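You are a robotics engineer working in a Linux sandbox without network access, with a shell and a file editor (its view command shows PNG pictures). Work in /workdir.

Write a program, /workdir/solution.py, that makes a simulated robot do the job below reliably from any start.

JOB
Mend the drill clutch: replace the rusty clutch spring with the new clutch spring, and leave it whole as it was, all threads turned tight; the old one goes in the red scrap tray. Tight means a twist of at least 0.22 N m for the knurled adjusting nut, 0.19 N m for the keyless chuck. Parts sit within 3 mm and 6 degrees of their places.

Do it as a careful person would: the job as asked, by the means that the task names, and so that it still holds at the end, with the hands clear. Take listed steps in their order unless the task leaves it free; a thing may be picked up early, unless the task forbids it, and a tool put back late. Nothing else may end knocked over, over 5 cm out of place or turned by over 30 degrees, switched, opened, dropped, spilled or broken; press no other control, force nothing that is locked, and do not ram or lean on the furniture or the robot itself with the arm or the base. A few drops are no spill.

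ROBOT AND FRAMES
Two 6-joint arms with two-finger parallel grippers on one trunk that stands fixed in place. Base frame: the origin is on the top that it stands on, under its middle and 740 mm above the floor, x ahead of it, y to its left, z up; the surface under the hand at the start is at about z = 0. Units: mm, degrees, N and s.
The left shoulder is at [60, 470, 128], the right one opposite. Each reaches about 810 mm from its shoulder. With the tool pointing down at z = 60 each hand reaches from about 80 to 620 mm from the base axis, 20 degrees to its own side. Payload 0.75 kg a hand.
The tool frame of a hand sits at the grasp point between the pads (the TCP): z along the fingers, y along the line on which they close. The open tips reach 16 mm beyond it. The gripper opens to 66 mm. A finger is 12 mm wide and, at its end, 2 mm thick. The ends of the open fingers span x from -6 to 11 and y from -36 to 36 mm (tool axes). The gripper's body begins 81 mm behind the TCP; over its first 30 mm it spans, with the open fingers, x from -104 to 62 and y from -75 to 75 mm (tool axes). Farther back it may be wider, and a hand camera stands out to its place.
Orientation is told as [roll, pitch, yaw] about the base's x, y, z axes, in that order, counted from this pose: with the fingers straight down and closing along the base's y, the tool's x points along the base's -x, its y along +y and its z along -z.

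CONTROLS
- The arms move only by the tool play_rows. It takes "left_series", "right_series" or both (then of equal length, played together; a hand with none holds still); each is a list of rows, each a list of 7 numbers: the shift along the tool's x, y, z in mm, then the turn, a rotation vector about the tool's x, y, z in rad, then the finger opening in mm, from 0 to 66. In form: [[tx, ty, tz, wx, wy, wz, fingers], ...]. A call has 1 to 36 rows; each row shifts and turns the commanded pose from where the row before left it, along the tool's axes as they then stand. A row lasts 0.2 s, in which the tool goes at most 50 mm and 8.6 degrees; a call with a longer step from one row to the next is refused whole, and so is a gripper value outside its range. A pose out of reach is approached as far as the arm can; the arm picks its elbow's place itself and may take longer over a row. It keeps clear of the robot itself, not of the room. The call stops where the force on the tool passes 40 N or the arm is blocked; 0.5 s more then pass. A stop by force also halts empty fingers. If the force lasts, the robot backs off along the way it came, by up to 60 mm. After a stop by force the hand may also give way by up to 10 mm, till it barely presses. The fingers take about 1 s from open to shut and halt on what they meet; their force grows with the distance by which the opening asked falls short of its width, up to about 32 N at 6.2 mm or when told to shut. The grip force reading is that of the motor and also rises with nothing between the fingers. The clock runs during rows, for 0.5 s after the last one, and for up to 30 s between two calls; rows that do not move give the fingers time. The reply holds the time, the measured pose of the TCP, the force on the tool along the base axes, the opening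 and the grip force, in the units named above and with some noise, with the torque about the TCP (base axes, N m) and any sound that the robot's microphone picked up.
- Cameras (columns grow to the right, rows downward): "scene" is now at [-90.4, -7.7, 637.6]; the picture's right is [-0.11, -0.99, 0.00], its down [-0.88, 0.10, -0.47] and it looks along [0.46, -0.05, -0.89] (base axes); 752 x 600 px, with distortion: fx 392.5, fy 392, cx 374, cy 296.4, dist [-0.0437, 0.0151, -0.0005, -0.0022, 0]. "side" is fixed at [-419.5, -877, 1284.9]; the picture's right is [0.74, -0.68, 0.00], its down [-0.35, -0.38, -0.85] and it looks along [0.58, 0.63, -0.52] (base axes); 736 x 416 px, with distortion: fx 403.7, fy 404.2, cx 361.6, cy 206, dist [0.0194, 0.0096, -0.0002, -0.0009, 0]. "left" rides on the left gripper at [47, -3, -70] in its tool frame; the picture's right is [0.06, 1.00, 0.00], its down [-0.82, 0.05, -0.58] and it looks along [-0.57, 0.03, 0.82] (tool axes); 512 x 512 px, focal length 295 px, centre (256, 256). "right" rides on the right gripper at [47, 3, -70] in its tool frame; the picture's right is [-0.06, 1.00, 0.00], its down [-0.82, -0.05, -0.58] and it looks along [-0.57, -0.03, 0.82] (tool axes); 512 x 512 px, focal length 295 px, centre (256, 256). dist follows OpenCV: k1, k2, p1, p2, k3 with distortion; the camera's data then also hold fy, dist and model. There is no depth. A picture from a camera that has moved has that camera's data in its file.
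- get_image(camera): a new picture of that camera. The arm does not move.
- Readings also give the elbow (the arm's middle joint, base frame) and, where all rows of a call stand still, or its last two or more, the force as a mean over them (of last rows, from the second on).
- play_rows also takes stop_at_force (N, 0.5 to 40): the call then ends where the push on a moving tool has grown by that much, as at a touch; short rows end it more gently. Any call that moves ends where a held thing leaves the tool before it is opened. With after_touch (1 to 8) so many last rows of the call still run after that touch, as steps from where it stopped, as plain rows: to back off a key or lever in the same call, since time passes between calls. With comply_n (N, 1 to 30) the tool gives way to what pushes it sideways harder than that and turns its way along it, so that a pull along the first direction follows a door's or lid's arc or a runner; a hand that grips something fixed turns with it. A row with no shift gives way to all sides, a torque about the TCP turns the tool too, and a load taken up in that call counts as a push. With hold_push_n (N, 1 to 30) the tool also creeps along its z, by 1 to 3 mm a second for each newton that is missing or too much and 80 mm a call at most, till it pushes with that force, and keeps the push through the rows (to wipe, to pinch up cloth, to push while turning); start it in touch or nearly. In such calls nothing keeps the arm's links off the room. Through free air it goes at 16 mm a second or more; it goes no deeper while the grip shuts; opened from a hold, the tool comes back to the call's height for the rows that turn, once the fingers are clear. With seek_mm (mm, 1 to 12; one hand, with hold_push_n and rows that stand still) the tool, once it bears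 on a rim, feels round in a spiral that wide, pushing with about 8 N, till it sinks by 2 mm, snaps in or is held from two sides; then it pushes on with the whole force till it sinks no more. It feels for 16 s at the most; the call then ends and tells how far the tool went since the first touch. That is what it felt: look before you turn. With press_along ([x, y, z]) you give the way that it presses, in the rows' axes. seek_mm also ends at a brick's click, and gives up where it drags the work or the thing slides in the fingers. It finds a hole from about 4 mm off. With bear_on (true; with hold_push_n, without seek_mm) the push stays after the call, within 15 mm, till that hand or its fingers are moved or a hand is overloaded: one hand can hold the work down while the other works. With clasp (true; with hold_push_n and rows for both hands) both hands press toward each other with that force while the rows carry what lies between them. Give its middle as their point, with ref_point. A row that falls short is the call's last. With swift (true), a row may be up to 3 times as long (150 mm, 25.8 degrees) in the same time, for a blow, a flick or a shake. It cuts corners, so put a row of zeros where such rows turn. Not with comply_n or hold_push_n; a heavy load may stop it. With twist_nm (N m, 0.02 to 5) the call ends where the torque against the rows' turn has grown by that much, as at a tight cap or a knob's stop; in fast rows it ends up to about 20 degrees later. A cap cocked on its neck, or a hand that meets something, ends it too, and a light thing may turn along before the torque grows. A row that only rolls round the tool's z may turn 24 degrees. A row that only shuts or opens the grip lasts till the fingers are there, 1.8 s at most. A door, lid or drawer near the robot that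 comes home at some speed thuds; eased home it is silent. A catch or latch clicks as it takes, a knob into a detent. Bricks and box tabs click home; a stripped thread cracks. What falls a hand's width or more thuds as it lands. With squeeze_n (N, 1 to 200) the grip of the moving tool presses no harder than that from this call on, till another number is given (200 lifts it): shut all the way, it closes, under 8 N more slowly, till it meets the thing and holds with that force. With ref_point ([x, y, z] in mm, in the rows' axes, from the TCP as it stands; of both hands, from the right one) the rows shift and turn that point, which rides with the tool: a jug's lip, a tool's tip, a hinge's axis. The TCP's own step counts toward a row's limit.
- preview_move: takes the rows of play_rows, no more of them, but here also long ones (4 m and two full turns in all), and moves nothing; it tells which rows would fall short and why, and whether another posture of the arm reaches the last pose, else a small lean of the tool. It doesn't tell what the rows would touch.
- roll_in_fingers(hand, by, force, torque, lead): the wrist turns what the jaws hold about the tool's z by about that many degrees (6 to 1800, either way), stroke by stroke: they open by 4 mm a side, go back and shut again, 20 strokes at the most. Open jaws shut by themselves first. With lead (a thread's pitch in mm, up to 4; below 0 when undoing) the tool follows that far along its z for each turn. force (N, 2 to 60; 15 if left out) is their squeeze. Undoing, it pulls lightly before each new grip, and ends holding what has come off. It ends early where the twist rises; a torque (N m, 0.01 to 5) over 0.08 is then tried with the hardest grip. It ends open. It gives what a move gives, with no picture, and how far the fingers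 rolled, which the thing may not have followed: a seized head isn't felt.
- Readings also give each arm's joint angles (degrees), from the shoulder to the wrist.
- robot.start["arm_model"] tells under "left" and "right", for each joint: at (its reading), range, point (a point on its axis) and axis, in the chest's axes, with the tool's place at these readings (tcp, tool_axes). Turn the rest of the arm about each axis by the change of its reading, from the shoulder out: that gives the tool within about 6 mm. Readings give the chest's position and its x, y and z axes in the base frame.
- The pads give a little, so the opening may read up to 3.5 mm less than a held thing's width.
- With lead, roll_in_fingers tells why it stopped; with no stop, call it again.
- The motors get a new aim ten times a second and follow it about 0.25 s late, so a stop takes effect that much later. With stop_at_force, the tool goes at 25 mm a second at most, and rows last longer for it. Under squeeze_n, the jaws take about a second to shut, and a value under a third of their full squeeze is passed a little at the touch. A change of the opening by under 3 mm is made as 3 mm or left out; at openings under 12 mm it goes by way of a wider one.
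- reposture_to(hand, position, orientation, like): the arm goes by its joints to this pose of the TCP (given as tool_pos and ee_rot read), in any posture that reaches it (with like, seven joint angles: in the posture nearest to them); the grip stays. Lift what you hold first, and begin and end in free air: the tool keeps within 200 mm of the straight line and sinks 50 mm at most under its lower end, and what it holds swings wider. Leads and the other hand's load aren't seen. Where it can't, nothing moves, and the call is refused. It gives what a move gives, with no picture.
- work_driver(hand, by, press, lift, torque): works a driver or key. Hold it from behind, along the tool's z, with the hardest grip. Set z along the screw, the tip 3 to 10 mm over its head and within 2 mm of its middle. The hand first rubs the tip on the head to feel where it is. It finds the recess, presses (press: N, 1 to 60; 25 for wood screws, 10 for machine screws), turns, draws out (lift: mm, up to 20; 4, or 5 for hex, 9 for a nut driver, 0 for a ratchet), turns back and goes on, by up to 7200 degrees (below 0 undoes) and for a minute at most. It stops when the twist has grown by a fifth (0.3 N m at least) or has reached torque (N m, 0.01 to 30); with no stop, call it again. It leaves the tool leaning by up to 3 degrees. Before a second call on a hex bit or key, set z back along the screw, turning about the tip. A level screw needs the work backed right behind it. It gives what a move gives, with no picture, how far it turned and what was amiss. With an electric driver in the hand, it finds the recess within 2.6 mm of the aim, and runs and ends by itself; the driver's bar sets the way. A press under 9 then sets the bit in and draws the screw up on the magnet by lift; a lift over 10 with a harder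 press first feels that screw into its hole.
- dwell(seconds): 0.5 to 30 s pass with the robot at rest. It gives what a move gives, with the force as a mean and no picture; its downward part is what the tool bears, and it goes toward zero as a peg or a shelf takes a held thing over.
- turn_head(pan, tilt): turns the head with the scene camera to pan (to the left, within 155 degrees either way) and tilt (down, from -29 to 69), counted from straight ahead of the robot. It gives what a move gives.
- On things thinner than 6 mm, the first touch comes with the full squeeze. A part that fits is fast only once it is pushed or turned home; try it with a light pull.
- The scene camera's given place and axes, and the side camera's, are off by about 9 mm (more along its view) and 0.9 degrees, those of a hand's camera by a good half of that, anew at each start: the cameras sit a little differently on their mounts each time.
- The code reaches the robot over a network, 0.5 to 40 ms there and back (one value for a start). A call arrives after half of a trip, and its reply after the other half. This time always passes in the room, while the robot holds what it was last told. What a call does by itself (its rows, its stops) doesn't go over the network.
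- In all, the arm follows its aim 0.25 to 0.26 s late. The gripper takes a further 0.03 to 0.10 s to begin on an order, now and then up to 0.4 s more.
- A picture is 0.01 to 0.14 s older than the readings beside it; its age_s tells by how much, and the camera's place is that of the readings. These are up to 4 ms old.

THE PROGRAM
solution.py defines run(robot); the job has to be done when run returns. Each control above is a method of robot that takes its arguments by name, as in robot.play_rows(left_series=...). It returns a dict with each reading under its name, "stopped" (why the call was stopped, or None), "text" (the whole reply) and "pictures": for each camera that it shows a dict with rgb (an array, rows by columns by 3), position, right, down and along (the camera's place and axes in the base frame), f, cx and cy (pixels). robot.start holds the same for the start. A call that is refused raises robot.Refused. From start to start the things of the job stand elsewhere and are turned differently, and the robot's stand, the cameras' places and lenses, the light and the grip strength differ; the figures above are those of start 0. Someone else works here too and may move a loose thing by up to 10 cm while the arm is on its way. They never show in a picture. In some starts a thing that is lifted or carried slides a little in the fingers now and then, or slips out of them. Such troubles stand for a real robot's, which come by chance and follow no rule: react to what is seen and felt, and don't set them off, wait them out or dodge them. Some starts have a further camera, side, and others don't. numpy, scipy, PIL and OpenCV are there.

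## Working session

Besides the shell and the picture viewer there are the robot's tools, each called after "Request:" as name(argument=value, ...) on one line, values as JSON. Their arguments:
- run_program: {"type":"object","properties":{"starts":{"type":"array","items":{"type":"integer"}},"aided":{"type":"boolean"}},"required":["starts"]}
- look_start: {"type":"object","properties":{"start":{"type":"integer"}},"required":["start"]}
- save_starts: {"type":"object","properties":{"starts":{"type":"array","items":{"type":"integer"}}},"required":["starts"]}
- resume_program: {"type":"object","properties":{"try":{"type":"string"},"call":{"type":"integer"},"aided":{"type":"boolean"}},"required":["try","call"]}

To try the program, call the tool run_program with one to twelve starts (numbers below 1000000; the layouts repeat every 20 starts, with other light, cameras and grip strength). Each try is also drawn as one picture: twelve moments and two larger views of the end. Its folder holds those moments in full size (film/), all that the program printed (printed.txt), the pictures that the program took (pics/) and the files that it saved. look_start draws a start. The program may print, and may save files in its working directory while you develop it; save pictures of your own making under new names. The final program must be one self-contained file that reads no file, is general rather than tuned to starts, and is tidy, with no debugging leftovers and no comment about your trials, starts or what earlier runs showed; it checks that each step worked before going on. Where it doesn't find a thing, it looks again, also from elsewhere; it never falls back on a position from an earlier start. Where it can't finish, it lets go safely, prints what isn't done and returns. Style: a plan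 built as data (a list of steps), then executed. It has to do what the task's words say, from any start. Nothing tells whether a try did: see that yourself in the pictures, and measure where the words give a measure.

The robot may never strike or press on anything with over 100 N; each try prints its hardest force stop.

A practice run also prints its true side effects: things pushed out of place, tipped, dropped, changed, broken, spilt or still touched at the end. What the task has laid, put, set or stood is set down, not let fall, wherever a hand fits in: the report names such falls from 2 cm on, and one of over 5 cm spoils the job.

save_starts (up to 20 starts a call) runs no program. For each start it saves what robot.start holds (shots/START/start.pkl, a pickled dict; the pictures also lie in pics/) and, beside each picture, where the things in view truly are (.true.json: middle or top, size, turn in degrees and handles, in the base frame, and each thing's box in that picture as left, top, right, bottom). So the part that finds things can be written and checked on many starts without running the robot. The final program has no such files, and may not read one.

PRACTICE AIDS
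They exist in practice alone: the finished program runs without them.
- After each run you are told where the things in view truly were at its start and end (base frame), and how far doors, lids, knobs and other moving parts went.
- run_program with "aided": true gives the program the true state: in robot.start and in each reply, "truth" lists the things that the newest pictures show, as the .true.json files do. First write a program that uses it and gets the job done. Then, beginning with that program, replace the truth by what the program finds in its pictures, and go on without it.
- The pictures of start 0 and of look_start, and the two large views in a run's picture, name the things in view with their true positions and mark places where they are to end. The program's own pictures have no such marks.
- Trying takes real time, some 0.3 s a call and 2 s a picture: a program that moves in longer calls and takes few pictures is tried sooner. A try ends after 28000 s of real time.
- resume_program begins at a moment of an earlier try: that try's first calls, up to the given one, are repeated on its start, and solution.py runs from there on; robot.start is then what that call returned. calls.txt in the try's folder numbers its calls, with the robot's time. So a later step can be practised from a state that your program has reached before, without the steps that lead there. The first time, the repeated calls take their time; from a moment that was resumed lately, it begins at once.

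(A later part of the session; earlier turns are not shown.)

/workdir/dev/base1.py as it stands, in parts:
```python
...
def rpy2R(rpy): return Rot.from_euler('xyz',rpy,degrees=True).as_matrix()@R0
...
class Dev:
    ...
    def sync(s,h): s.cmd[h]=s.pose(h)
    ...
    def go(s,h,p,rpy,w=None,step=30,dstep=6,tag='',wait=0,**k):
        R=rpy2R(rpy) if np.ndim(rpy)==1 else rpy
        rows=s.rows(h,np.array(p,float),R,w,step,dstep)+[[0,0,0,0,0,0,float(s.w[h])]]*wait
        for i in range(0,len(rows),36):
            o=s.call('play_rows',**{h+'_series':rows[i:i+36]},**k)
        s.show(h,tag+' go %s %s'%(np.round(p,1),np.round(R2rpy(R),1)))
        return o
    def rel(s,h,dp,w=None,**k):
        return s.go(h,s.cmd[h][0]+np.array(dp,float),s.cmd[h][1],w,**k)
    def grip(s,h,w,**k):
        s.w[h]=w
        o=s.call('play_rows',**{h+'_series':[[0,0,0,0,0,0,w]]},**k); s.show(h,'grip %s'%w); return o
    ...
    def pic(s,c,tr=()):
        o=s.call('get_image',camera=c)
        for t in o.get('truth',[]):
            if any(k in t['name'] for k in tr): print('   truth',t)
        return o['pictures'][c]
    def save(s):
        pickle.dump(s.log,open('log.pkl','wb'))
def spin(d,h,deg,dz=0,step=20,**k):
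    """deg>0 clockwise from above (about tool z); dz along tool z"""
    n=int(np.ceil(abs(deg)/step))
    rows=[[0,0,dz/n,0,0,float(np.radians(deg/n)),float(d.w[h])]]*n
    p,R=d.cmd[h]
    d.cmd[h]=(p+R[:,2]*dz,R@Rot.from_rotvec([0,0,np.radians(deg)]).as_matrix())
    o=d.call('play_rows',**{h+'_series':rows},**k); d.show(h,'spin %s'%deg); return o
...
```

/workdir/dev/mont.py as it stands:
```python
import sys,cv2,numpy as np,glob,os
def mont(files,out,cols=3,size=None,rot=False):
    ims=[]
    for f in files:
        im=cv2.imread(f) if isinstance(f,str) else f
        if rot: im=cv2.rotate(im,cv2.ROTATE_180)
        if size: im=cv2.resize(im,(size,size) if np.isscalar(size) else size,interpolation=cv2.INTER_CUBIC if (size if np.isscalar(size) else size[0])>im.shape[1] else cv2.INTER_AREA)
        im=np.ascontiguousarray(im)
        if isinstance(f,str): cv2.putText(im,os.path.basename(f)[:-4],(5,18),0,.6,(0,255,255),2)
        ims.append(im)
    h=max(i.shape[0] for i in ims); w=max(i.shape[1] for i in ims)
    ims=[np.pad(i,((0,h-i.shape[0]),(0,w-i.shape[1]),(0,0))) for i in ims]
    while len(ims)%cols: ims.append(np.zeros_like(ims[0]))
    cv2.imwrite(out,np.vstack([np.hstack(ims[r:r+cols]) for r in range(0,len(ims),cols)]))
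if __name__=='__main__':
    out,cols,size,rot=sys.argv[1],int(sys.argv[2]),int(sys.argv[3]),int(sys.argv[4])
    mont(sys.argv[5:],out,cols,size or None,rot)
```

View /workdir/pics/a.png

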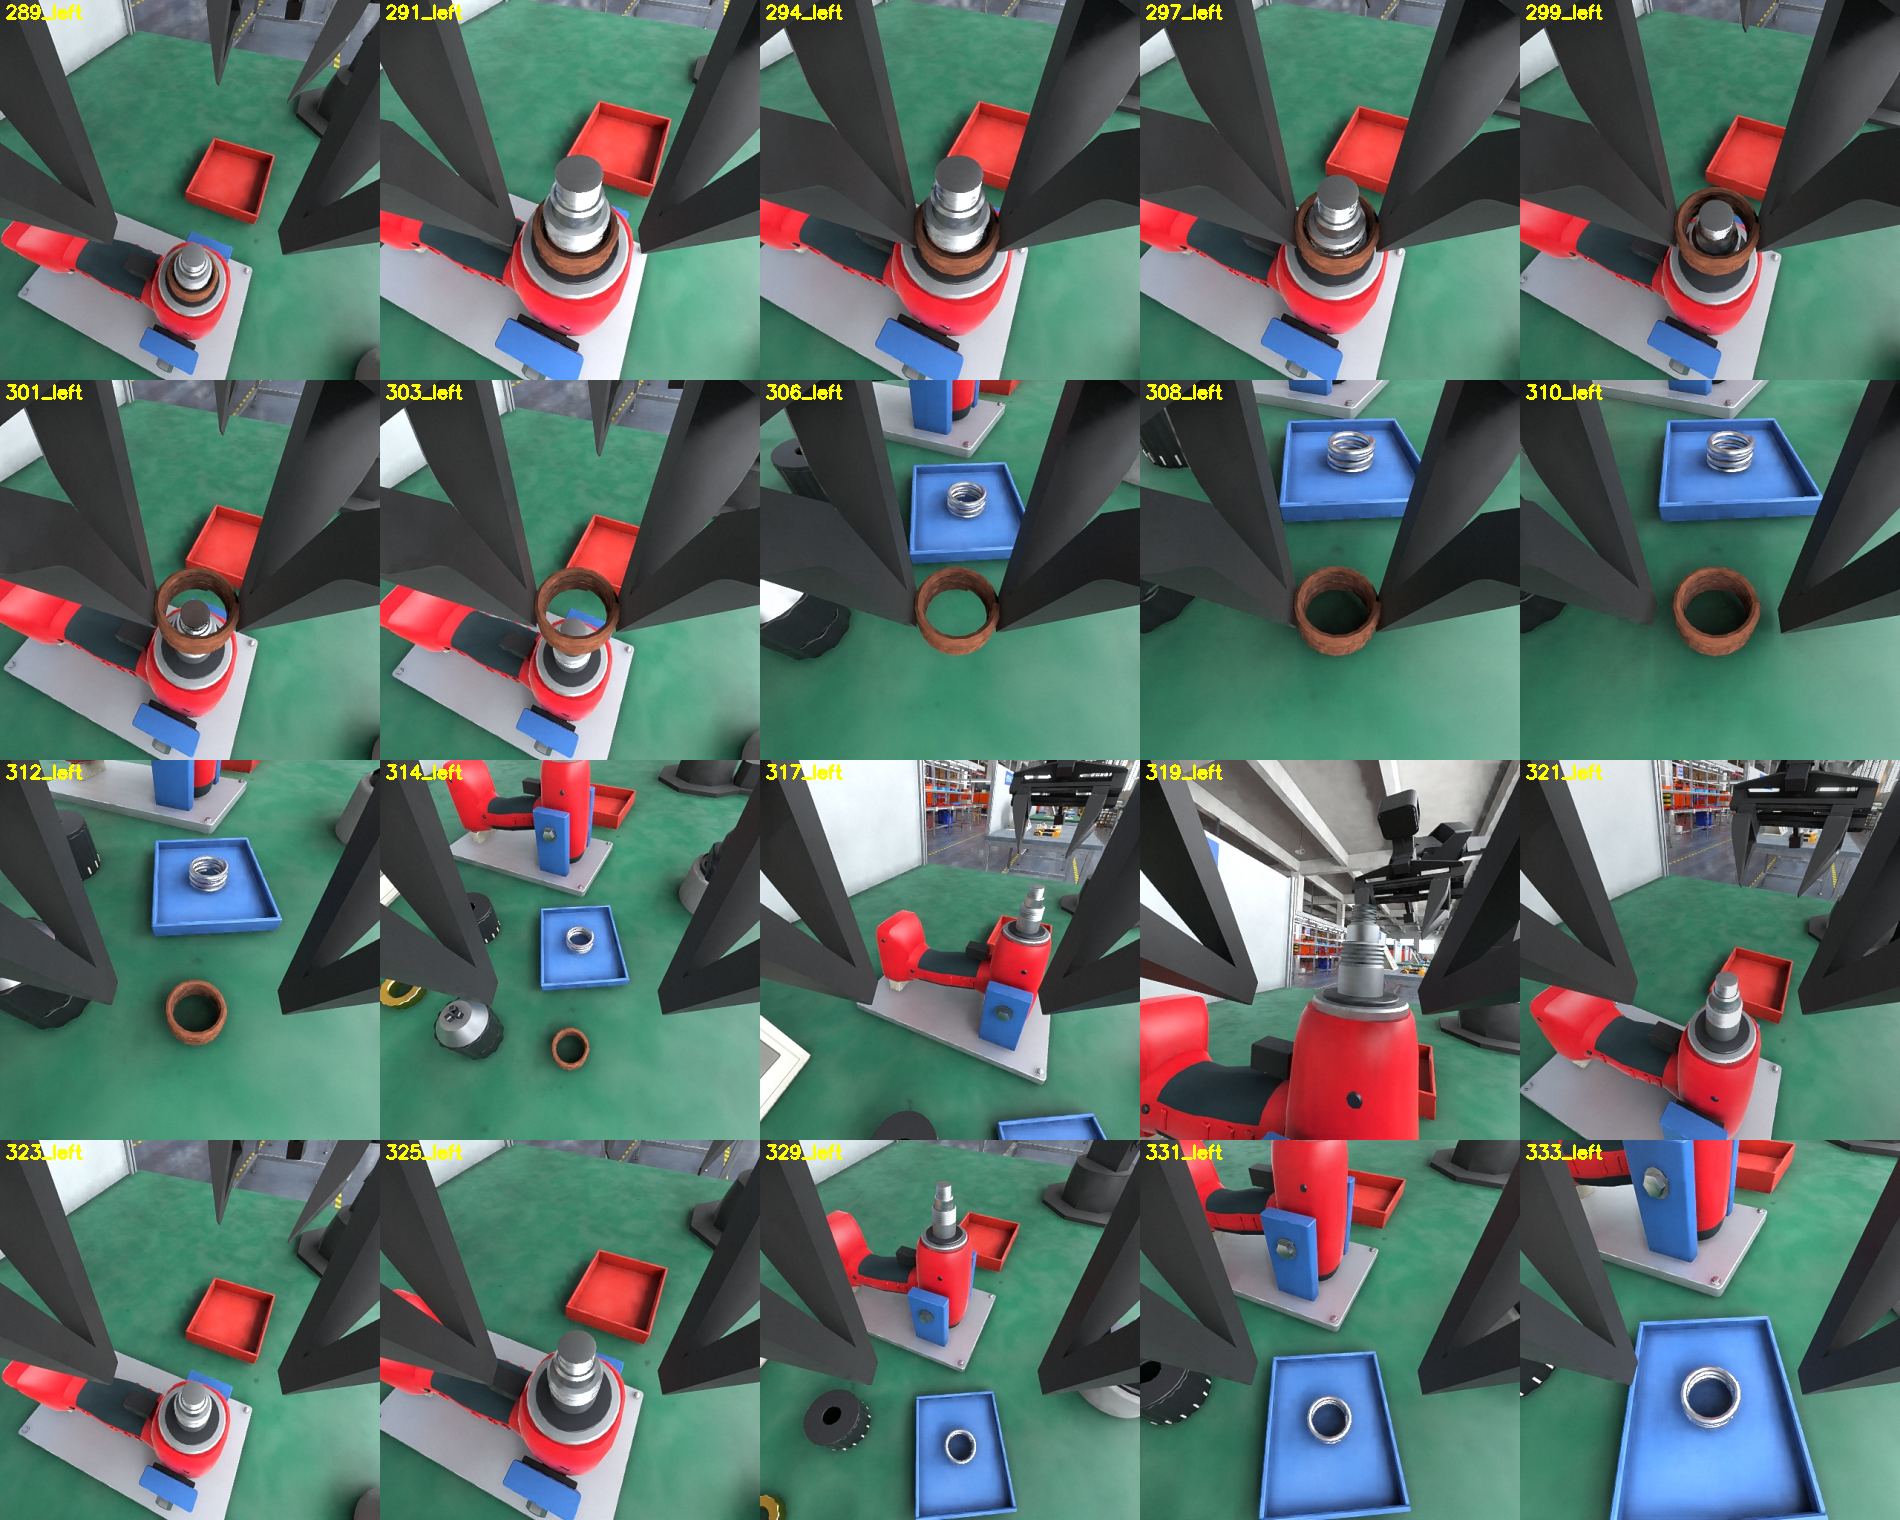

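```bash
cd /workdir; tail -5 runs/009_start0/calls.txt | cut -c1-200; cat dev/base1.py > solution.py; cat >> solution.py <<'EOF'
def run(robot):
    d=Dev(robot)
    L='left'
    d.cmd[L]=(np.array([145,151,60.]),rpy2R([0,0,-70])); d.w[L]=66
    d.go(L,[147,150,20],[0,0,-70],w=50,step=8); d.pic(L,['clutch spring'])
    d.grip(L,0,squeeze_n=15); d.pic(L,['clutch spring'])
    d.go(L,[147,150,220],[0,0,-70]); 
    d.go(L,[230,0,230],[0,0,-70]); d.pic(L,['clutch spring'])
    d.go(L,[230,0,215],[0,0,-70]); d.pic(L,['clutch spring'])
    for i in range(3):
        d.rel(L,[0,0,-12],step=4,stop_at_force=10); d.pic(L,['clutch spring'])
    d.rel(L,[0,0,-20],step=3,stop_at_force=10); d.pic(L,['clutch spring'])
    d.grip(L,50); d.pic(L,['clutch spring']); d.sync(L)
    d.go(L,[230,0,240],[0,0,-70]); d.pic(L,['clutch spring'])
    d.go(L,[260,180,220],[0,0,-60],w=66);
    d.go(L,[285,280,60],[0,0,-50]); d.pic(L,['nut'])
    d.go(L,[287,277,19],[0,0,-50],step=8); d.pic(L,['nut'])
    d.grip(L,0,squeeze_n=200); d.pic(L,['nut'])
    d.go(L,[287,277,220],[0,0,-50]);
    d.go(L,[230,0,230],[0,0,-70]); d.pic(L,['nut'])
    d.go(L,[230,0,215],[0,0,-70]); d.pic(L,['nut'])
    d.rel(L,[0,0,-12],step=3,stop_at_force=10); d.pic(L,['nut'])
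    d.rel(L,[0,0,-24],step=3,stop_at_force=10); d.pic(L,['nut'])
    d.save()
EOF
```

```text
285 309.8 s play_rows
286 309.9 s get_image
287 310.8 s play_rows
288 310.8 s get_image
289 310.8 s get_image
```

Request:
resume_program(try="009_start0", call=289, aided=true)

```text
start 0: the program ran to its end; ended at 343 s after 37 calls; force stops 0; side effects: rw nut is still touched; picture: runs/010_start0/film.png
truly, at the start (base frame, mm): clutch spring middle [145.0, 151.0, 12.0], turned -62.0 degrees; clutch collar middle [230.0, 0.0, 154.0], turned -90.0 degrees; keyless chuck middle [230.0, 0.0, 206.0], turned -90.0 degrees; red scrap tray top [240.0, -200.0, 4.0], turned -90.0 degrees; leaflet middle [473.0, 371.0, 133.0], turned -79.0 degrees; scrap tray middle [240.0, -200.0, 13.0], turned -90.0 degrees
truly, at the end (base frame, mm): clutch spring middle [229.0, -1.0, 148.0], turned -62.0 degrees; knurled adjusting nut middle [227.0, 1.0, 171.0], turned -72.0 degrees; clutch collar middle [270.0, 180.0, 20.0], turned -74.0 degrees; keyless chuck middle [188.0, 283.0, 32.0], turned -48.0 degrees; rusty clutch spring middle [109.0, 261.0, 8.0], turned -89.0 degrees; red scrap tray top [240.0, -200.0, 4.0], turned -90.0 degrees; scrap tray middle [240.0, -200.0, 13.0], turned -90.0 degrees; spares tray middle [145.0, 151.0, 6.0], turned -62.0 degrees
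 T [0.15, 0.23, 0.05] w 66.0 0.0 q [40.6, 3.4, 0.0, 129.3, 0.3, 46.7, -9.9] None []
   truth {'name': 'knurled adjusting nut', 'centre': [286.0, 277.0, 6.0], 'size': [40.0, 40.0, 12.0], 'yaw': -51.0, 'tilt': 0, 'foot_top_z': [0.0, 12.0]}
27 grip 0 t 334.4 l p [287.0, 275.1, 18.7] r [-0.2, -0.4, -50.1] F [3.6, -4.4, 5.5] T [0.4, 0.15, -0.02] w 39.1 31.5 q [40.5, 3.7, 0.0, 129.4, 0.4, 46.6, -9.9] None []
   truth {'name': 'knurled adjusting nut', 'centre': [284.0, 276.0, 6.0], 'size': [40.0, 40.0, 12.0], 'yaw': -51.0, 'tilt': 0, 'foot_top_z': [0.0, 12.0]}
29  go [287 277 220] [  0.   0. -50.] t 336.4 l p [285.3, 278.7, 209.1] r [-0.5, 0.7, -50.1] F [0.6, 0.5, -5.9] T [-0.09, -0.19, -0.03] w 39.1 32.1 q [40.1, -11.3, 0.0, 106.2, 0.3, 86.0, -10.0] None []
30  go [230   0 230] [  0.   0. -70.] t 339.0 l p [228.6, 0.1, 227.5] r [0.1, 0.2, -70.0] F [-5.7, 16.8, -8.4] T [-0.31, -0.08, 0.03] w 39.1 31.7 q [70.3, 32.2, 0.0, 42.9, -0.1, 105.1, 0.2] None []
   truth {'name': 'knurled adjusting nut', 'centre': [226.0, 0.0, 214.0], 'size': [40.0, 40.0, 12.0], 'yaw': -72.0, 'tilt': 1, 'foot_top_z': [207.0, 220.0]}
32  go [230   0 215] [  0.   0. -70.] t 339.8 l p [229.6, -2.6, 205.3] r [0.1, 1.0, -70.0] F [6.0, -16.1, 5.8] T [0.22, 0.1, 0.06] w 39.1 32.0 q [70.3, 32.3, 0.0, 47.0, -0.1, 101.7, 0.2] None []
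   truth {'name': 'knurled adjusting nut', 'centre': [227.0, -2.0, 191.0], 'size': [40.0, 40.0, 12.0], 'yaw': -72.0, 'tilt': 2, 'foot_top_z': [185.0, 198.0]}
34  go [230.   0. 203.] [  0.   0. -70.] t 341.1 l p [229.5, -2.3, 188.5] r [0.1, 1.5, -70.1] F [7.4, -20.2, 4.7] T [0.25, 0.1, 0.0] w 39.1 31.7 q [70.3, 32.0, 0.0, 51.0, -0.1, 98.6, 0.2] None []
   truth {'name': 'knurled adjusting nut', 'centre': [227.0, -2.0, 175.0], 'size': [40.0, 40.0, 12.0], 'yaw': -72.0, 'tilt': 2, 'foot_top_z': [168.0, 181.0]}
36  go [230.   0. 179.] [  0.   0. -70.] t 343.5 l p [229.3, 0.3, 185.0] r [0.2, -0.4, -70.2] F [-2.5, 9.4, -5.4] T [-0.31, -0.03, -0.02] w 39.1 31.6 q [70.3, 29.4, 0.0, 56.0, -0.2, 94.4, 0.1] stopped in row 8 (left hand): the force on the tool changed by as much as was asked; the commanded pose now lies on the row's line, as far along as the tool got ["stopped in row 8 (left hand): the force on the tool changed by as much as was asked; the commanded pose now lies on the row's line, as far along as the tool got"]
   truth {'name': 'knurled adjusting nut', 'centre': [227.0, 1.0, 171.0], 'size': [40.0, 40.0, 12.0], 'yaw': -72.0, 'tilt': 0, 'foot_top_z': [165.0, 177.0]}
```

```bash
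cd /workdir; cat runs/010_start0/printed.txt | cut -c1-230; python3 dev/mont.py pics/a.png 5 380 1 $(ls runs/010_start0/pics/*left.png | tail -20); tail -3 runs/010_start0/calls.txt
```

```text
1  go [147 150  20] [  0.   0. -70.] t 312.6 l p [146.2, 148.7, 25.0] r [0.3, -0.1, -69.8] F [0.5, -2.3, 3.2] T [0.29, 0.13, 0.03] w 49.9 0.0 q [75.2, 8.2, 0.0, 121.5, -0.4, 50.2, 5.6] None []
   truth {'name': 'clutch spring', 'centre': [145.0, 151.0, 12.0], 'size': [32.0, 32.0, 16.0], 'yaw': -62.0, 'tilt': 0, 'foot_top_z': [4.0, 20.0]}
   truth {'name': 'rusty clutch spring', 'centre': [109.0, 261.0, 8.0], 'size': [32.0, 32.0, 16.0], 'yaw': -89.0, 'tilt': 0, 'foot_top_z': [0.0, 16.0]}
3 grip 0 t 314.4 l p [146.9, 149.8, 23.2] r [0.0, 0.1, -69.9] F [0.2, -1.0, 5.4] T [0.15, -0.1, -0.03] w 30.8 15.5 q [74.9, 8.4, 0.0, 121.7, 0.0, 50.1, 4.9] None []
   truth {'name': 'clutch spring', 'centre': [145.0, 151.0, 12.0], 'size': [32.0, 32.0, 16.0], 'yaw': -62.0, 'tilt': 0, 'foot_top_z': [4.0, 20.0]}
   truth {'name': 'rusty clutch spring', 'centre': [109.0, 261.0, 8.0], 'size': [32.0, 32.0, 16.0], 'yaw': -89.0, 'tilt': 0, 'foot_top_z': [0.0, 16.0]}
5  go [147 150 220] [  0.   0. -70.] t 316.3 l p [147.8, 150.3, 212.5] r [0.1, 1.6, -69.8] F [0.6, -0.3, -5.0] T [-0.23, -0.12, -0.02] w 30.8 15.6 q [74.7, -4.2, 0.0, 97.9, 0.0, 87.9, 4.8] None []
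6  go [230   0 230] [  0.   0. -70.] t 318.1 l p [228.9, 0.8, 227.5] r [0.0, 0.8, -69.8] F [-5.2, 15.2, -7.2] T [-0.15, -0.12, 0.04] w 30.8 15.6 q [70.2, 32.6, 0.0, 42.2, 0.0, 106.1, 0.4] None []
   truth {'name': 'clutch spring', 'centre': [227.0, 0.0, 216.0], 'size': [32.0, 32.0, 16.0], 'yaw': -63.0, 'tilt': 1, 'foot_top_z': [208.0, 225.0]}
   truth {'name': 'rusty clutch spring', 'centre': [109.0, 261.0, 8.0], 'size': [32.0, 32.0, 16.0], 'yaw': -89.0, 'tilt': 0, 'foot_top_z': [0.0, 16.0]}
8  go [230   0 215] [  0.   0. -70.] t 318.8 l p [229.5, -1.9, 205.5] r [0.0, 1.7, -69.8] F [5.4, -16.8, 6.3] T [0.22, 0.1, 0.03] w 30.8 15.4 q [70.2, 33.0, 0.0, 45.9, 0.0, 102.9, 0.4] None []
   truth {'name': 'clutch spring', 'centre': [228.0, -3.0, 194.0], 'size': [32.0, 32.0, 16.0], 'yaw': -63.0, 'tilt': 2, 'foot_top_z': [185.0, 202.0]}
   truth {'name': 'rusty clutch spring', 'centre': [109.0, 261.0, 8.0], 'size': [32.0, 32.0, 16.0], 'yaw': -89.0, 'tilt': 0, 'foot_top_z': [0.0, 16.0]}
10  go [230.   0. 203.] [  0.   0. -70.] t 320.0 l p [229.7, -2.1, 190.3] r [0.0, 2.0, -69.8] F [7.9, -20.8, 5.9] T [0.25, 0.11, 0.0] w 30.8 16.3 q [70.2, 32.6, 0.0, 49.6, 0.0, 100.0, 0.4] None []
   truth {'name': 'clutch spring', 'centre': [228.0, -3.0, 179.0], 'size': [32.0, 32.0, 16.0], 'yaw': -63.0, 'tilt': 2, 'foot_top_z': [170.0, 187.0]}
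   truth {'name': 'rusty clutch spring', 'centre': [109.0, 261.0, 8.0], 'size': [32.0, 32.0, 16.0], 'yaw': -89.0, 'tilt': 0, 'foot_top_z': [0.0, 16.0]}
12  go [230.   0. 191.] [  0.   0. -70.] t 321.1 l p [231.5, 0.1, 180.1] r [0.0, 1.9, -69.6] F [7.5, -18.4, 4.8] T [0.24, 0.07, -0.01] w 30.8 15.6 q [69.9, 31.7, 0.0, 52.9, 0.0, 97.3, 0.3] None []
   truth {'name': 'clutch spring', 'centre': [229.0, -1.0, 169.0], 'size': [32.0, 32.0, 16.0], 'yaw': -62.0, 'tilt': 2, 'foot_top_z': [160.0, 177.0]}
   truth {'name': 'rusty clutch spring', 'centre': [109.0, 261.0, 8.0], 'size': [32.0, 32.0, 16.0], 'yaw': -89.0, 'tilt': 0, 'foot_top_z': [0.0, 16.0]}
14  go [230.   0. 179.] [  0.   0. -70.] t 322.3 l p [231.6, -0.1, 168.6] r [0.0, 1.9, -69.6] F [7.1, -16.0, 4.5] T [0.29, 0.08, 0.0] w 30.8 15.1 q [70.0, 31.6, 0.0, 55.5, 0.0, 95.0, 0.3] None []
   truth {'name': 'clutch spring', 'centre': [229.0, -1.0, 157.0], 'size': [32.0, 32.0, 16.0], 'yaw': -62.0, 'tilt': 2, 'foot_top_z': [149.0, 166.0]}
   truth {'name': 'rusty clutch spring', 'centre': [109.0, 261.0, 8.0], 'size': [32.0, 32.0, 16.0], 'yaw': -89.0, 'tilt': 0, 'foot_top_z': [0.0, 16.0]}
16  go [230.   0. 159.] [  0.   0. -70.] t 324.2 l p [231.4, 0.1, 159.4] r [0.0, 0.5, -69.6] F [4.5, -12.9, 10.8] T [0.36, 0.06, -0.01] w 30.8 15.3 q [70.0, 30.1, 0.0, 59.6, 0.0, 90.8, 0.3] None []
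   truth {'name': 'clutch spring', 'centre': [229.0, -1.0, 148.0], 'size': [32.0, 32.0, 16.0], 'yaw': -62.0, 'tilt': 0, 'foot_top_z': [140.0, 156.0]}
   truth {'name': 'rusty clutch spring', 'centre': [109.0, 261.0, 8.0], 'size': [32.0, 32.0, 16.0], 'yaw': -89.0, 'tilt': 0, 'foot_top_z': [0.0, 16.0]}
18 grip 50 t 326.0 l p [231.3, 0.4, 159.5] r [0.0, 0.6, -69.6] F [-2.9, 7.5, -2.8] T [-0.28, -0.1, 0.04] w 49.9 0.0 q [70.0, 30.1, 0.0, 59.6, 0.0, 90.9, 0.3] None []
   truth {'name': 'clutch spring', 'centre': [229.0, -1.0, 148.0], 'size': [32.0, 32.0, 16.0], 'yaw': -62.0, 'tilt': 0, 'foot_top_z': [140.0, 156.0]}
   truth {'name': 'rusty clutch spring', 'centre': [109.0, 261.0, 8.0], 'size': [32.0, 32.0, 16.0], 'yaw': -89.0, 'tilt': 0, 'foot_top_z': [0.0, 16.0]}
20  go [230   0 240] [  0.   0. -70.] t 327.2 l p [228.6, 1.7, 237.1] r [0.0, 0.3, -69.8] F [-5.4, 17.4, -7.7] T [-0.19, -0.06, 0.05] w 49.9 0.1 q [70.2, 32.7, 0.0, 40.2, 0.0, 107.5, 0.4] None []
   truth {'name': 'clutch spring', 'centre': [229.0, -1.0, 148.0], 'size': [32.0, 32.0, 16.0], 'yaw': -62.0, 'tilt': 0, 'foot_top_z': [140.0, 156.0]}
   truth {'name': 'rusty clutch spring', 'centre': [109.0, 261.0, 8.0], 'size': [32.0, 32.0, 16.0], 'yaw': -89.0, 'tilt': 0, 'foot_top_z': [0.0, 16.0]}
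22  go [260 180 220] [  0.   0. -60.] t 329.1 l p [259.6, 178.8, 215.4] r [0.1, 0.5, -60.2] F [5.1, -8.8, 3.2] T [0.26, 0.04, 0.03] w 66.0 0.0 q [55.7, -0.8, 0.0, 93.4, -0.1, 87.9, -4.6] None []
23  go [285 280  60] [  0.   0. -50.] t 331.0 l p [284.0, 277.3, 61.7] r [-0.2, -0.6, -50.1] F [0.2, -1.3, 4.7] T [0.09, 0.24, 0.07] w 66.0 0.0 q [40.5, -2.7, 0.0, 126.9, 0.3, 55.2, -9.8] None []
   truth {'name': 'knurled adjusting nut', 'centre': [286.0, 277.0, 6.0], 'size': [40.0, 40.0, 12.0], 'yaw': -51.0, 'tilt': 0, 'foot_top_z': [0.0, 12.0]}
25  go [287 277  19] [  0.   0. -50.] t 332.8 l p [287.3, 274.3, 20.6] r [-0.1, -0.7, -50.1] F [2.0, -0.7, 4.1] T [0.15, 0.23, 0.05] w 66.0 0.0 q [40.6, 3.4, 0.0, 129.3, 0.3, 46.7, -9.9] None []
   truth {'name': 'knurled adjusting nut', 'centre': [286.0, 277.0, 6.0], 'size': [40.0, 40.0, 12.0], 'yaw': -51.0, 'tilt': 0, 'foot_top_z': [0.0, 12.0]}
27 grip 0 t 334.4 l p [287.0, 275.1, 18.7] r [-0.2, -0.4, -50.1] F [3.6, -4.4, 5.5] T [0.4, 0.15, -0.02] w 39.1 31.5 q [40.5, 3.7, 0.0, 129.4, 0.4, 46.6, -9.9] None []
   truth {'name': 'knurled adjusting nut', 'centre': [284.0, 276.0, 6.0], 'size': [40.0, 40.0, 12.0], 'yaw': -51.0, 'tilt': 0, 'foot_top_z': [0.0, 12.0]}
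29  go [287 277 220] [  0.   0. -50.] t 336.4 l p [285.3, 278.7, 209.1] r [-0.5, 0.7, -50.1] F [0.6, 0.5, -5.9] T [-0.09, -0.19, -0.03] w 39.1 32.1 q [40.1, -11.3, 0.0, 106.2, 0.3, 86.0, -10.0] None []
30  go [230   0 230] [  0.   0. -70.] t 339.0 l p [228.6, 0.1, 227.5] r [0.1, 0.2, -70.0] F [-5.7, 16.8, -8.4] T [-0.31, -0.08, 0.03] w 39.1 31.7 q [70.3, 32.2, 0.0, 42.9, -0.1, 105.1, 0.2] None []
   truth {'name': 'knurled adjusting nut', 'centre': [226.0, 0.0, 214.0], 'size': [40.0, 40.0, 12.0], 'yaw': -72.0, 'tilt': 1, 'foot_top_z': [207.0, 220.0]}
32  go [230   0 215] [  0.   0. -70.] t 339.8 l p [229.6, -2.6, 205.3] r [0.1, 1.0, -70.0] F [6.0, -16.1, 5.8] T [0.22, 0.1, 0.06] w 39.1 32.0 q [70.3, 32.3, 0.0, 47.0, -0.1, 101.7, 0.2] None []
   truth {'name': 'knurled adjusting nut', 'centre': [227.0, -2.0, 191.0], 'size': [40.0, 40.0, 12.0], 'yaw': -72.0, 'tilt': 2, 'foot_top_z': [185.0, 198.0]}
34  go [230.   0. 203.] [  0.   0. -70.] t 341.1 l p [229.5, -2.3, 188.5] r [0.1, 1.5, -70.1] F [7.4, -20.2, 4.7] T [0.25, 0.1, 0.0] w 39.1 31.7 q [70.3, 32.0, 0.0, 51.0, -0.1, 98.6, 0.2] None []
   truth {'name': 'knurled adjusting nut', 'centre': [227.0, -2.0, 175.0], 'size': [40.0, 40.0, 12.0], 'yaw': -72.0, 'tilt': 2, 'foot_top_z': [168.0, 181.0]}
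36  go [230.   0. 179.] [  0.   0. -70.] t 343.5 l p [229.3, 0.3, 185.0] r [0.2, -0.4, -70.2] F [-2.5, 9.4, -5.4] T [-0.31, -0.03, -0.02] w 39.1 31.6 q [70.3, 29.4, 0.0, 56.0, -0.2, 94.4, 0.1] stopped in row 8 (left hand): the for
   truth {'name': 'knurled adjusting nut', 'centre': [227.0, 1.0, 171.0], 'size': [40.0, 40.0, 12.0], 'yaw': -72.0, 'tilt': 0, 'foot_top_z': [165.0, 177.0]}
324 341.1 s get_image
325 343.5 s play_rows
326 343.5 s get_image
```

View /workdir/pics/a.png

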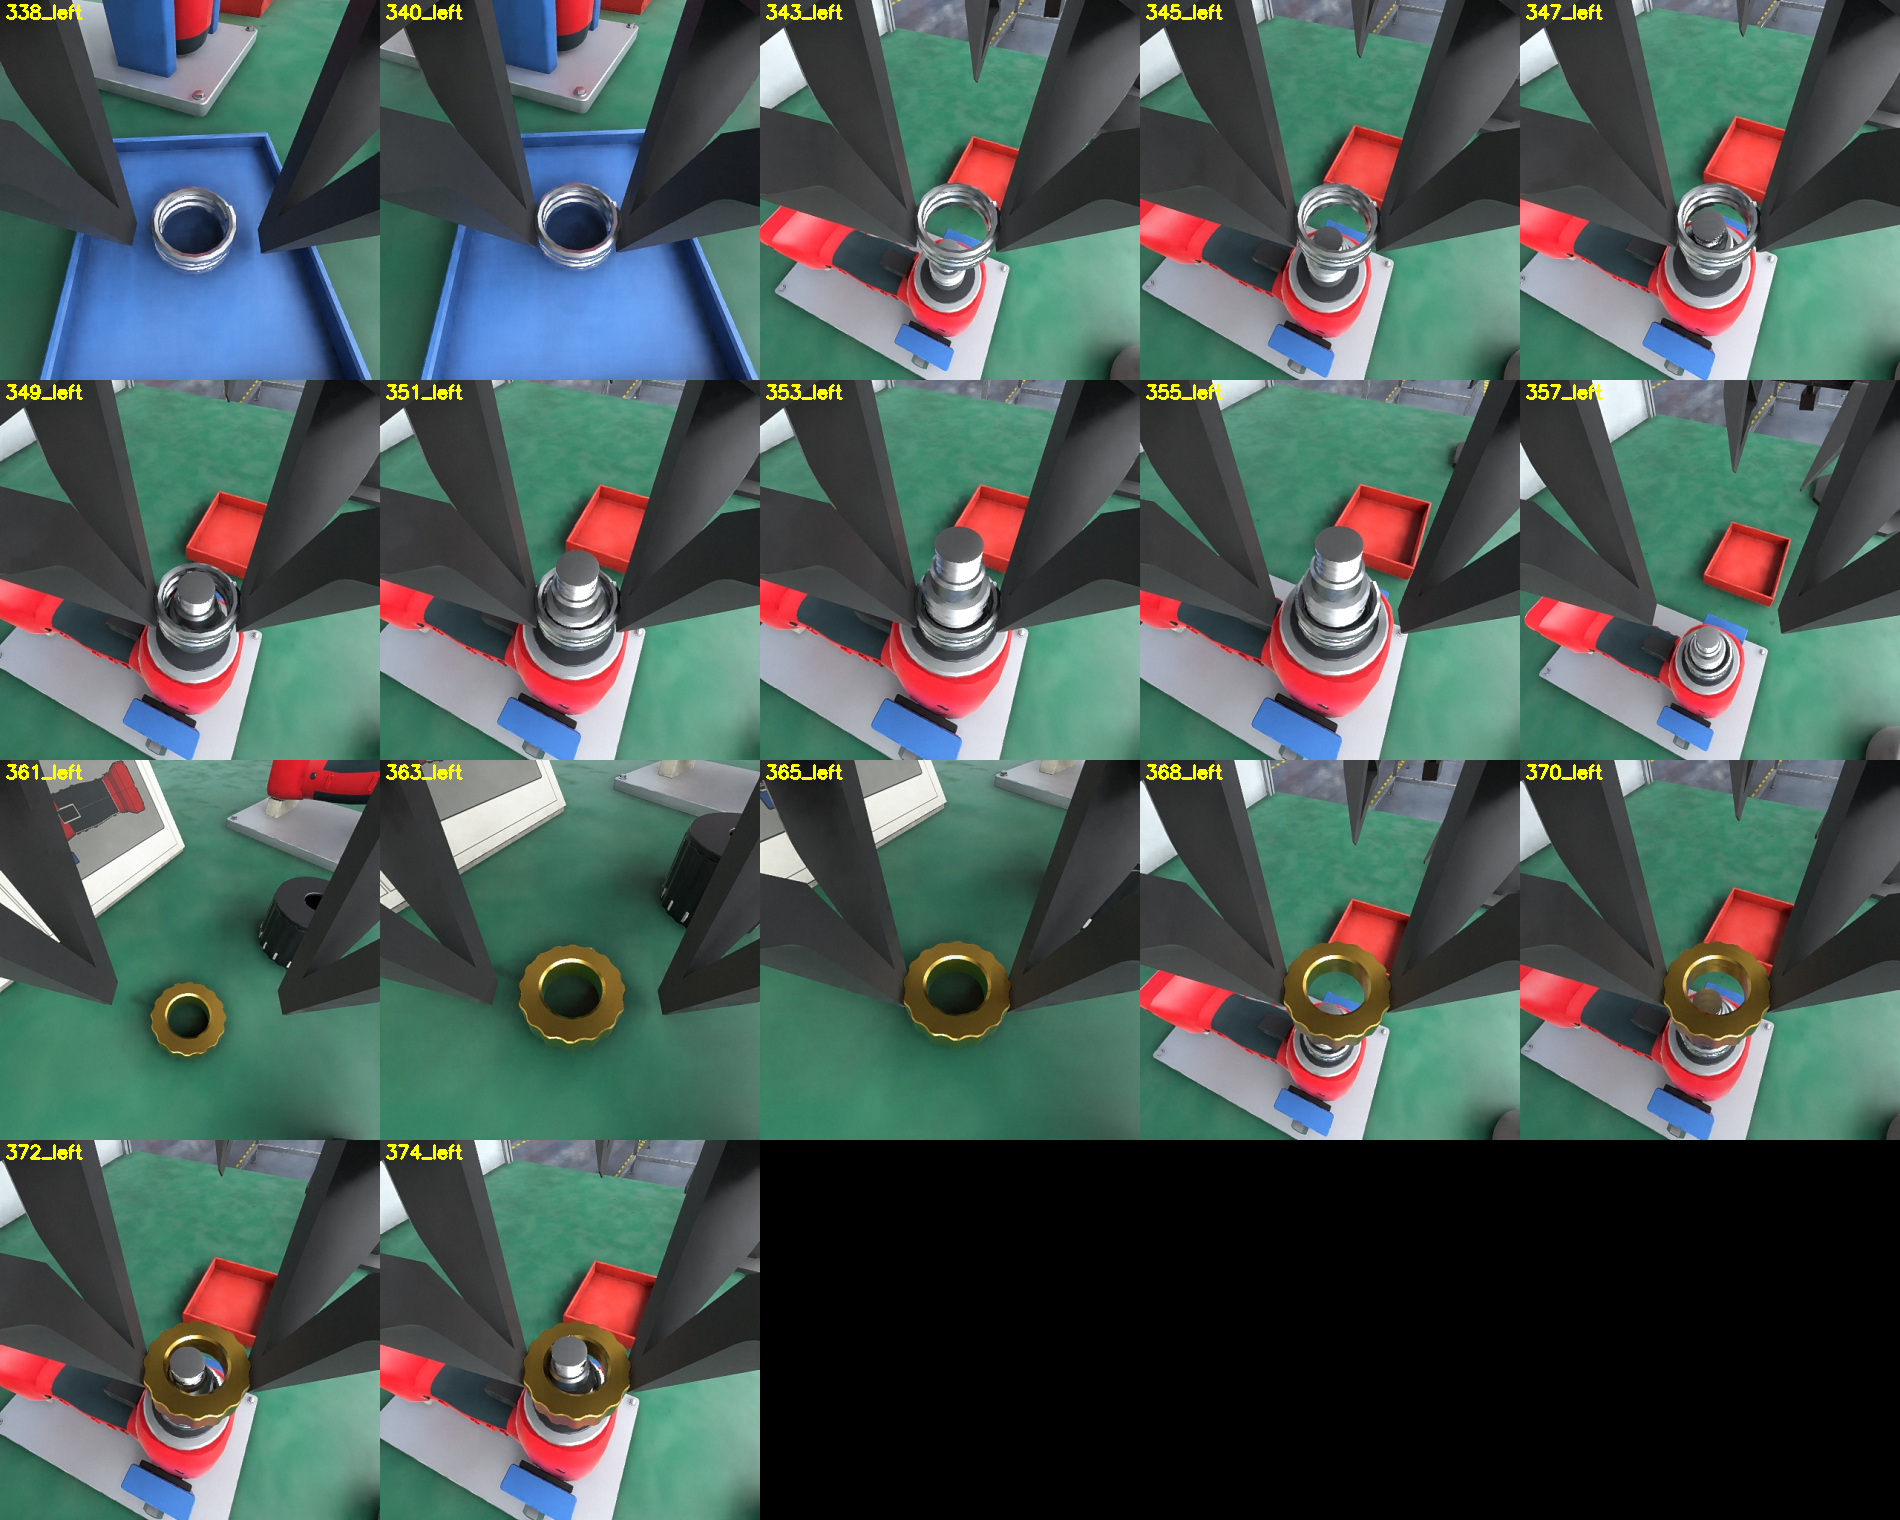

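```bash
cd /workdir; cat dev/base1.py > solution.py; cat >> solution.py <<'EOF'
def run(robot):
    d=Dev(robot)
    L='left'
    d.sync(L); d.w[L]=0
    p,R=d.cmd[L]
    d.cmd[L]=(p,R)
    for i in range(4):
        spin(d,L,40,0.3); d.pic(L,['nut'])
    for k in range(2):
        d.grip(L,58); d.pic(L,['nut'])
        spin(d,L,-320)
        d.grip(L,0); d.pic(L,['nut'])
        for i in range(2):
            spin(d,L,160,0.9); d.pic(L,['nut'])
    d.save()
EOF
```

```text
(no output)
```

Request:
resume_program(try="010_start0", call=326, aided=true)

```text
start 0: the program ran to its end; ended at 369 s after 26 calls; force stops 0; side effects: rw nut is still touched; picture: runs/011_start0/film.png
truly, at the start (base frame, mm): clutch spring middle [145.0, 151.0, 12.0], turned -62.0 degrees; clutch collar middle [230.0, 0.0, 154.0], turned -90.0 degrees; keyless chuck middle [230.0, 0.0, 206.0], turned -90.0 degrees; red scrap tray top [240.0, -200.0, 4.0], turned -90.0 degrees; leaflet middle [473.0, 371.0, 133.0], turned -79.0 degrees; scrap tray middle [240.0, -200.0, 13.0], turned -90.0 degrees
truly, at the end (base frame, mm): clutch spring middle [229.0, -1.0, 148.0], turned -62.0 degrees; knurled adjusting nut middle [230.0, 0.0, 170.0], turned -149.0 degrees; clutch collar middle [270.0, 180.0, 20.0], turned -74.0 degrees; keyless chuck middle [188.0, 283.0, 32.0], turned -48.0 degrees; rusty clutch spring middle [109.0, 261.0, 8.0], turned -89.0 degrees; red scrap tray top [240.0, -200.0, 4.0], turned -90.0 degrees; scrap tray middle [240.0, -200.0, 13.0], turned -90.0 degrees; spares tray middle [145.0, 151.0, 6.0], turned -62.0 degrees; leaflet middle [473.0, 371.0, 133.0], turned -79.0 degrees
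.9, -0.2, 95.4, 159.8] None []
12 grip 0 t 354.1 l p [231.8, 0.9, 186.3] r [-0.3, -0.2, 90.2] F [2.3, -2.8, 2.3] T [0.14, -0.28, 0.04] w 39.1 32.3 q [70.0, 29.9, 0.0, 54.9, -0.3, 95.3, 160.2] None []
   truth {'name': 'knurled adjusting nut', 'centre': [230.0, 0.0, 173.0], 'size': [40.0, 40.0, 12.0], 'yaw': 132.0, 'tilt': 0, 'foot_top_z': [167.0, 179.0]}
14 spin 160 t 356.3 l p [231.4, 2.0, 185.7] r [0.3, 0.4, -69.0] F [-0.2, 5.5, 1.6] T [-0.03, 0.08, 0.03] w 39.1 31.4 q [70.0, 29.9, 0.0, 55.0, -0.3, 95.6, 0.9] None []
   truth {'name': 'knurled adjusting nut', 'centre': [230.0, 0.0, 173.0], 'size': [40.0, 40.0, 12.0], 'yaw': -28.0, 'tilt': 0, 'foot_top_z': [167.0, 179.0]}
16 spin 160 t 358.4 l p [232.4, 1.0, 185.1] r [-0.3, -0.1, 130.8] F [-0.8, 3.5, 0.0] T [0.3, 0.08, 0.03] w 39.1 32.1 q [69.9, 29.9, 0.0, 55.0, -0.3, 95.2, -159.3] None []
   truth {'name': 'knurled adjusting nut', 'centre': [230.0, 0.0, 172.0], 'size': [40.0, 40.0, 12.0], 'yaw': 172.0, 'tilt': 0, 'foot_top_z': [166.0, 178.0]}
18 grip 58 t 359.8 l p [232.2, 1.4, 185.2] r [-0.3, -0.2, 130.7] F [-3.5, 9.8, -4.3] T [-0.29, -0.09, 0.02] w 58.2 0.0 q [69.9, 29.9, 0.0, 55.0, -0.3, 95.3, -159.4] None []
   truth {'name': 'knurled adjusting nut', 'centre': [230.0, 0.0, 172.0], 'size': [40.0, 40.0, 12.0], 'yaw': 172.0, 'tilt': 0, 'foot_top_z': [166.0, 178.0]}
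20 spin -320 t 363.5 l p [229.1, 0.8, 182.8] r [-0.1, -0.5, 89.7] F [-4.3, 10.4, -5.5] T [-0.26, -0.08, -0.01] w 58.2 0.1 q [70.3, 29.9, 0.0, 55.5, -0.2, 95.0, 159.9] None []
21 grip 0 t 365.2 l p [231.8, 1.1, 182.6] r [-0.1, -0.4, 90.2] F [-3.9, 10.1, -1.3] T [-0.36, -0.16, 0.05] w 38.6 31.8 q [70.0, 30.0, 0.0, 55.4, -0.3, 94.9, 160.2] None []
   truth {'name': 'knurled adjusting nut', 'centre': [230.0, 0.0, 172.0], 'size': [40.0, 40.0, 12.0], 'yaw': 172.0, 'tilt': 0, 'foot_top_z': [166.0, 178.0]}
23 spin 160 t 367.3 l p [231.6, 1.6, 182.1] r [0.3, 0.5, -69.4] F [-0.1, 0.9, -0.3] T [0.18, -0.02, 0.07] w 38.6 31.1 q [70.0, 30.0, 0.0, 55.4, -0.3, 95.2, 0.5] None []
   truth {'name': 'knurled adjusting nut', 'centre': [230.0, 0.0, 171.0], 'size': [40.0, 40.0, 12.0], 'yaw': 12.0, 'tilt': 0, 'foot_top_z': [165.0, 177.0]}
25 spin 160 t 369.5 l p [232.0, 1.2, 181.6] r [-0.6, -0.3, 130.9] F [3.5, -6.9, 5.9] T [0.48, -0.02, 0.02] w 38.6 32.1 q [70.0, 30.1, 0.0, 55.4, -0.5, 95.0, -159.2] None []
   truth {'name': 'knurled adjusting nut', 'centre': [230.0, 0.0, 170.0], 'size': [40.0, 40.0, 12.0], 'yaw': -149.0, 'tilt': 0, 'foot_top_z': [164.0, 176.0]}
```

```bash
cd /workdir; cat runs/011_start0/printed.txt | cut -c1-260
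```

```text
1 spin 40 t 344.5 l p [228.9, 1.8, 186.1] r [0.0, 0.4, -109.7] F [-2.7, 7.1, -2.6] T [0.02, -0.02, 0.03] w 39.1 31.8 q [70.3, 29.6, 0.0, 55.3, -0.3, 95.5, -39.4] None []
   truth {'name': 'knurled adjusting nut', 'centre': [228.0, 2.0, 172.0], 'size': [40.0, 40.0, 12.0], 'yaw': -111.0, 'tilt': 1, 'foot_top_z': [166.0, 179.0]}
3 spin 40 t 345.5 l p [230.7, 1.1, 187.4] r [0.1, 0.2, -149.1] F [-2.7, 10.0, -5.4] T [-0.02, 0.13, 0.05] w 39.1 31.9 q [70.1, 29.7, 0.0, 55.0, -0.3, 95.3, -79.1] None []
   truth {'name': 'knurled adjusting nut', 'centre': [230.0, 0.0, 174.0], 'size': [40.0, 40.0, 12.0], 'yaw': -149.0, 'tilt': 0, 'foot_top_z': [168.0, 180.0]}
5 spin 40 t 346.4 l p [230.5, 1.9, 186.9] r [-0.3, 0.1, 170.7] F [0.4, 0.5, 4.3] T [0.12, 0.01, 0.07] w 39.1 31.5 q [70.1, 29.7, 0.0, 55.0, -0.3, 95.5, -119.2] None []
   truth {'name': 'knurled adjusting nut', 'centre': [230.0, 0.0, 174.0], 'size': [40.0, 40.0, 12.0], 'yaw': 171.0, 'tilt': 0, 'foot_top_z': [168.0, 180.0]}
7 spin 40 t 347.4 l p [231.0, 2.3, 186.7] r [-0.4, -0.3, 130.8] F [-2.1, 8.9, 0.2] T [-0.13, 0.01, 0.04] w 39.1 31.9 q [70.1, 29.7, 0.0, 55.0, -0.3, 95.6, -159.2] None []
   truth {'name': 'knurled adjusting nut', 'centre': [230.0, 0.0, 173.0], 'size': [40.0, 40.0, 12.0], 'yaw': 131.0, 'tilt': 0, 'foot_top_z': [167.0, 179.0]}
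9 grip 58 t 348.9 l p [230.9, 2.7, 186.9] r [-0.5, -0.4, 130.8] F [-4.6, 10.9, -5.6] T [-0.3, -0.08, 0.01] w 58.2 0.1 q [70.1, 29.8, 0.0, 54.9, -0.3, 95.8, -159.2] None []
   truth {'name': 'knurled adjusting nut', 'centre': [230.0, 0.0, 173.0], 'size': [40.0, 40.0, 12.0], 'yaw': 131.0, 'tilt': 0, 'foot_top_z': [167.0, 179.0]}
11 spin -320 t 352.7 l p [229.4, 0.2, 186.3] r [-0.2, -0.2, 89.6] F [-0.5, 3.4, -0.5] T [-0.11, 0.05, -0.02] w 58.2 0.2 q [70.2, 29.9, 0.0, 54.9, -0.2, 95.4, 159.8] None []
12 grip 0 t 354.1 l p [231.8, 0.9, 186.3] r [-0.3, -0.2, 90.2] F [2.3, -2.8, 2.3] T [0.14, -0.28, 0.04] w 39.1 32.3 q [70.0, 29.9, 0.0, 54.9, -0.3, 95.3, 160.2] None []
   truth {'name': 'knurled adjusting nut', 'centre': [230.0, 0.0, 173.0], 'size': [40.0, 40.0, 12.0], 'yaw': 132.0, 'tilt': 0, 'foot_top_z': [167.0, 179.0]}
14 spin 160 t 356.3 l p [231.4, 2.0, 185.7] r [0.3, 0.4, -69.0] F [-0.2, 5.5, 1.6] T [-0.03, 0.08, 0.03] w 39.1 31.4 q [70.0, 29.9, 0.0, 55.0, -0.3, 95.6, 0.9] None []
   truth {'name': 'knurled adjusting nut', 'centre': [230.0, 0.0, 173.0], 'size': [40.0, 40.0, 12.0], 'yaw': -28.0, 'tilt': 0, 'foot_top_z': [167.0, 179.0]}
16 spin 160 t 358.4 l p [232.4, 1.0, 185.1] r [-0.3, -0.1, 130.8] F [-0.8, 3.5, 0.0] T [0.3, 0.08, 0.03] w 39.1 32.1 q [69.9, 29.9, 0.0, 55.0, -0.3, 95.2, -159.3] None []
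   truth {'name': 'knurled adjusting nut', 'centre': [230.0, 0.0, 172.0], 'size': [40.0, 40.0, 12.0], 'yaw': 172.0, 'tilt': 0, 'foot_top_z': [166.0, 178.0]}
18 grip 58 t 359.8 l p [232.2, 1.4, 185.2] r [-0.3, -0.2, 130.7] F [-3.5, 9.8, -4.3] T [-0.29, -0.09, 0.02] w 58.2 0.0 q [69.9, 29.9, 0.0, 55.0, -0.3, 95.3, -159.4] None []
   truth {'name': 'knurled adjusting nut', 'centre': [230.0, 0.0, 172.0], 'size': [40.0, 40.0, 12.0], 'yaw': 172.0, 'tilt': 0, 'foot_top_z': [166.0, 178.0]}
20 spin -320 t 363.5 l p [229.1, 0.8, 182.8] r [-0.1, -0.5, 89.7] F [-4.3, 10.4, -5.5] T [-0.26, -0.08, -0.01] w 58.2 0.1 q [70.3, 29.9, 0.0, 55.5, -0.2, 95.0, 159.9] None []
21 grip 0 t 365.2 l p [231.8, 1.1, 182.6] r [-0.1, -0.4, 90.2] F [-3.9, 10.1, -1.3] T [-0.36, -0.16, 0.05] w 38.6 31.8 q [70.0, 30.0, 0.0, 55.4, -0.3, 94.9, 160.2] None []
   truth {'name': 'knurled adjusting nut', 'centre': [230.0, 0.0, 172.0], 'size': [40.0, 40.0, 12.0], 'yaw': 172.0, 'tilt': 0, 'foot_top_z': [166.0, 178.0]}
23 spin 160 t 367.3 l p [231.6, 1.6, 182.1] r [0.3, 0.5, -69.4] F [-0.1, 0.9, -0.3] T [0.18, -0.02, 0.07] w 38.6 31.1 q [70.0, 30.0, 0.0, 55.4, -0.3, 95.2, 0.5] None []
   truth {'name': 'knurled adjusting nut', 'centre': [230.0, 0.0, 171.0], 'size': [40.0, 40.0, 12.0], 'yaw': 12.0, 'tilt': 0, 'foot_top_z': [165.0, 177.0]}
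25 spin 160 t 369.5 l p [232.0, 1.2, 181.6] r [-0.6, -0.3, 130.9] F [3.5, -6.9, 5.9] T [0.48, -0.02, 0.02] w 38.6 32.1 q [70.0, 30.1, 0.0, 55.4, -0.5, 95.0, -159.2] None []
   truth {'name': 'knurled adjusting nut', 'centre': [230.0, 0.0, 170.0], 'size': [40.0, 40.0, 12.0], 'yaw': -149.0, 'tilt': 0, 'foot_top_z': [164.0, 176.0]}
```

```bash
cd /workdir; tail -2 runs/011_start0/calls.txt; cat dev/base1.py > solution.py; cat >> solution.py <<'EOF'
def run(robot):
    d=Dev(robot)
    L='left'
    d.cmd[L]=(np.array([230.5,0.5,183.]),rpy2R([0,0,130])); d.w[L]=0
    d.sync(L)
    for k in range(4):
        d.grip(L,58)
        spin(d,L,-320)
        d.grip(L,0)
        spin(d,L,320,1.8,twist_nm=0.2); d.pic(L,['nut'])
    d.grip(L,58)
    spin(d,L,-320)
    d.grip(L,0)
    for i in range(16):
        o=spin(d,L,20,0.1,step=10); d.pic(L,['nut'])
        if abs(o['left_torque'][2])>0.3: break
    d.save()
EOF
```

```text
351 369.5 s play_rows
352 369.5 s get_image
```

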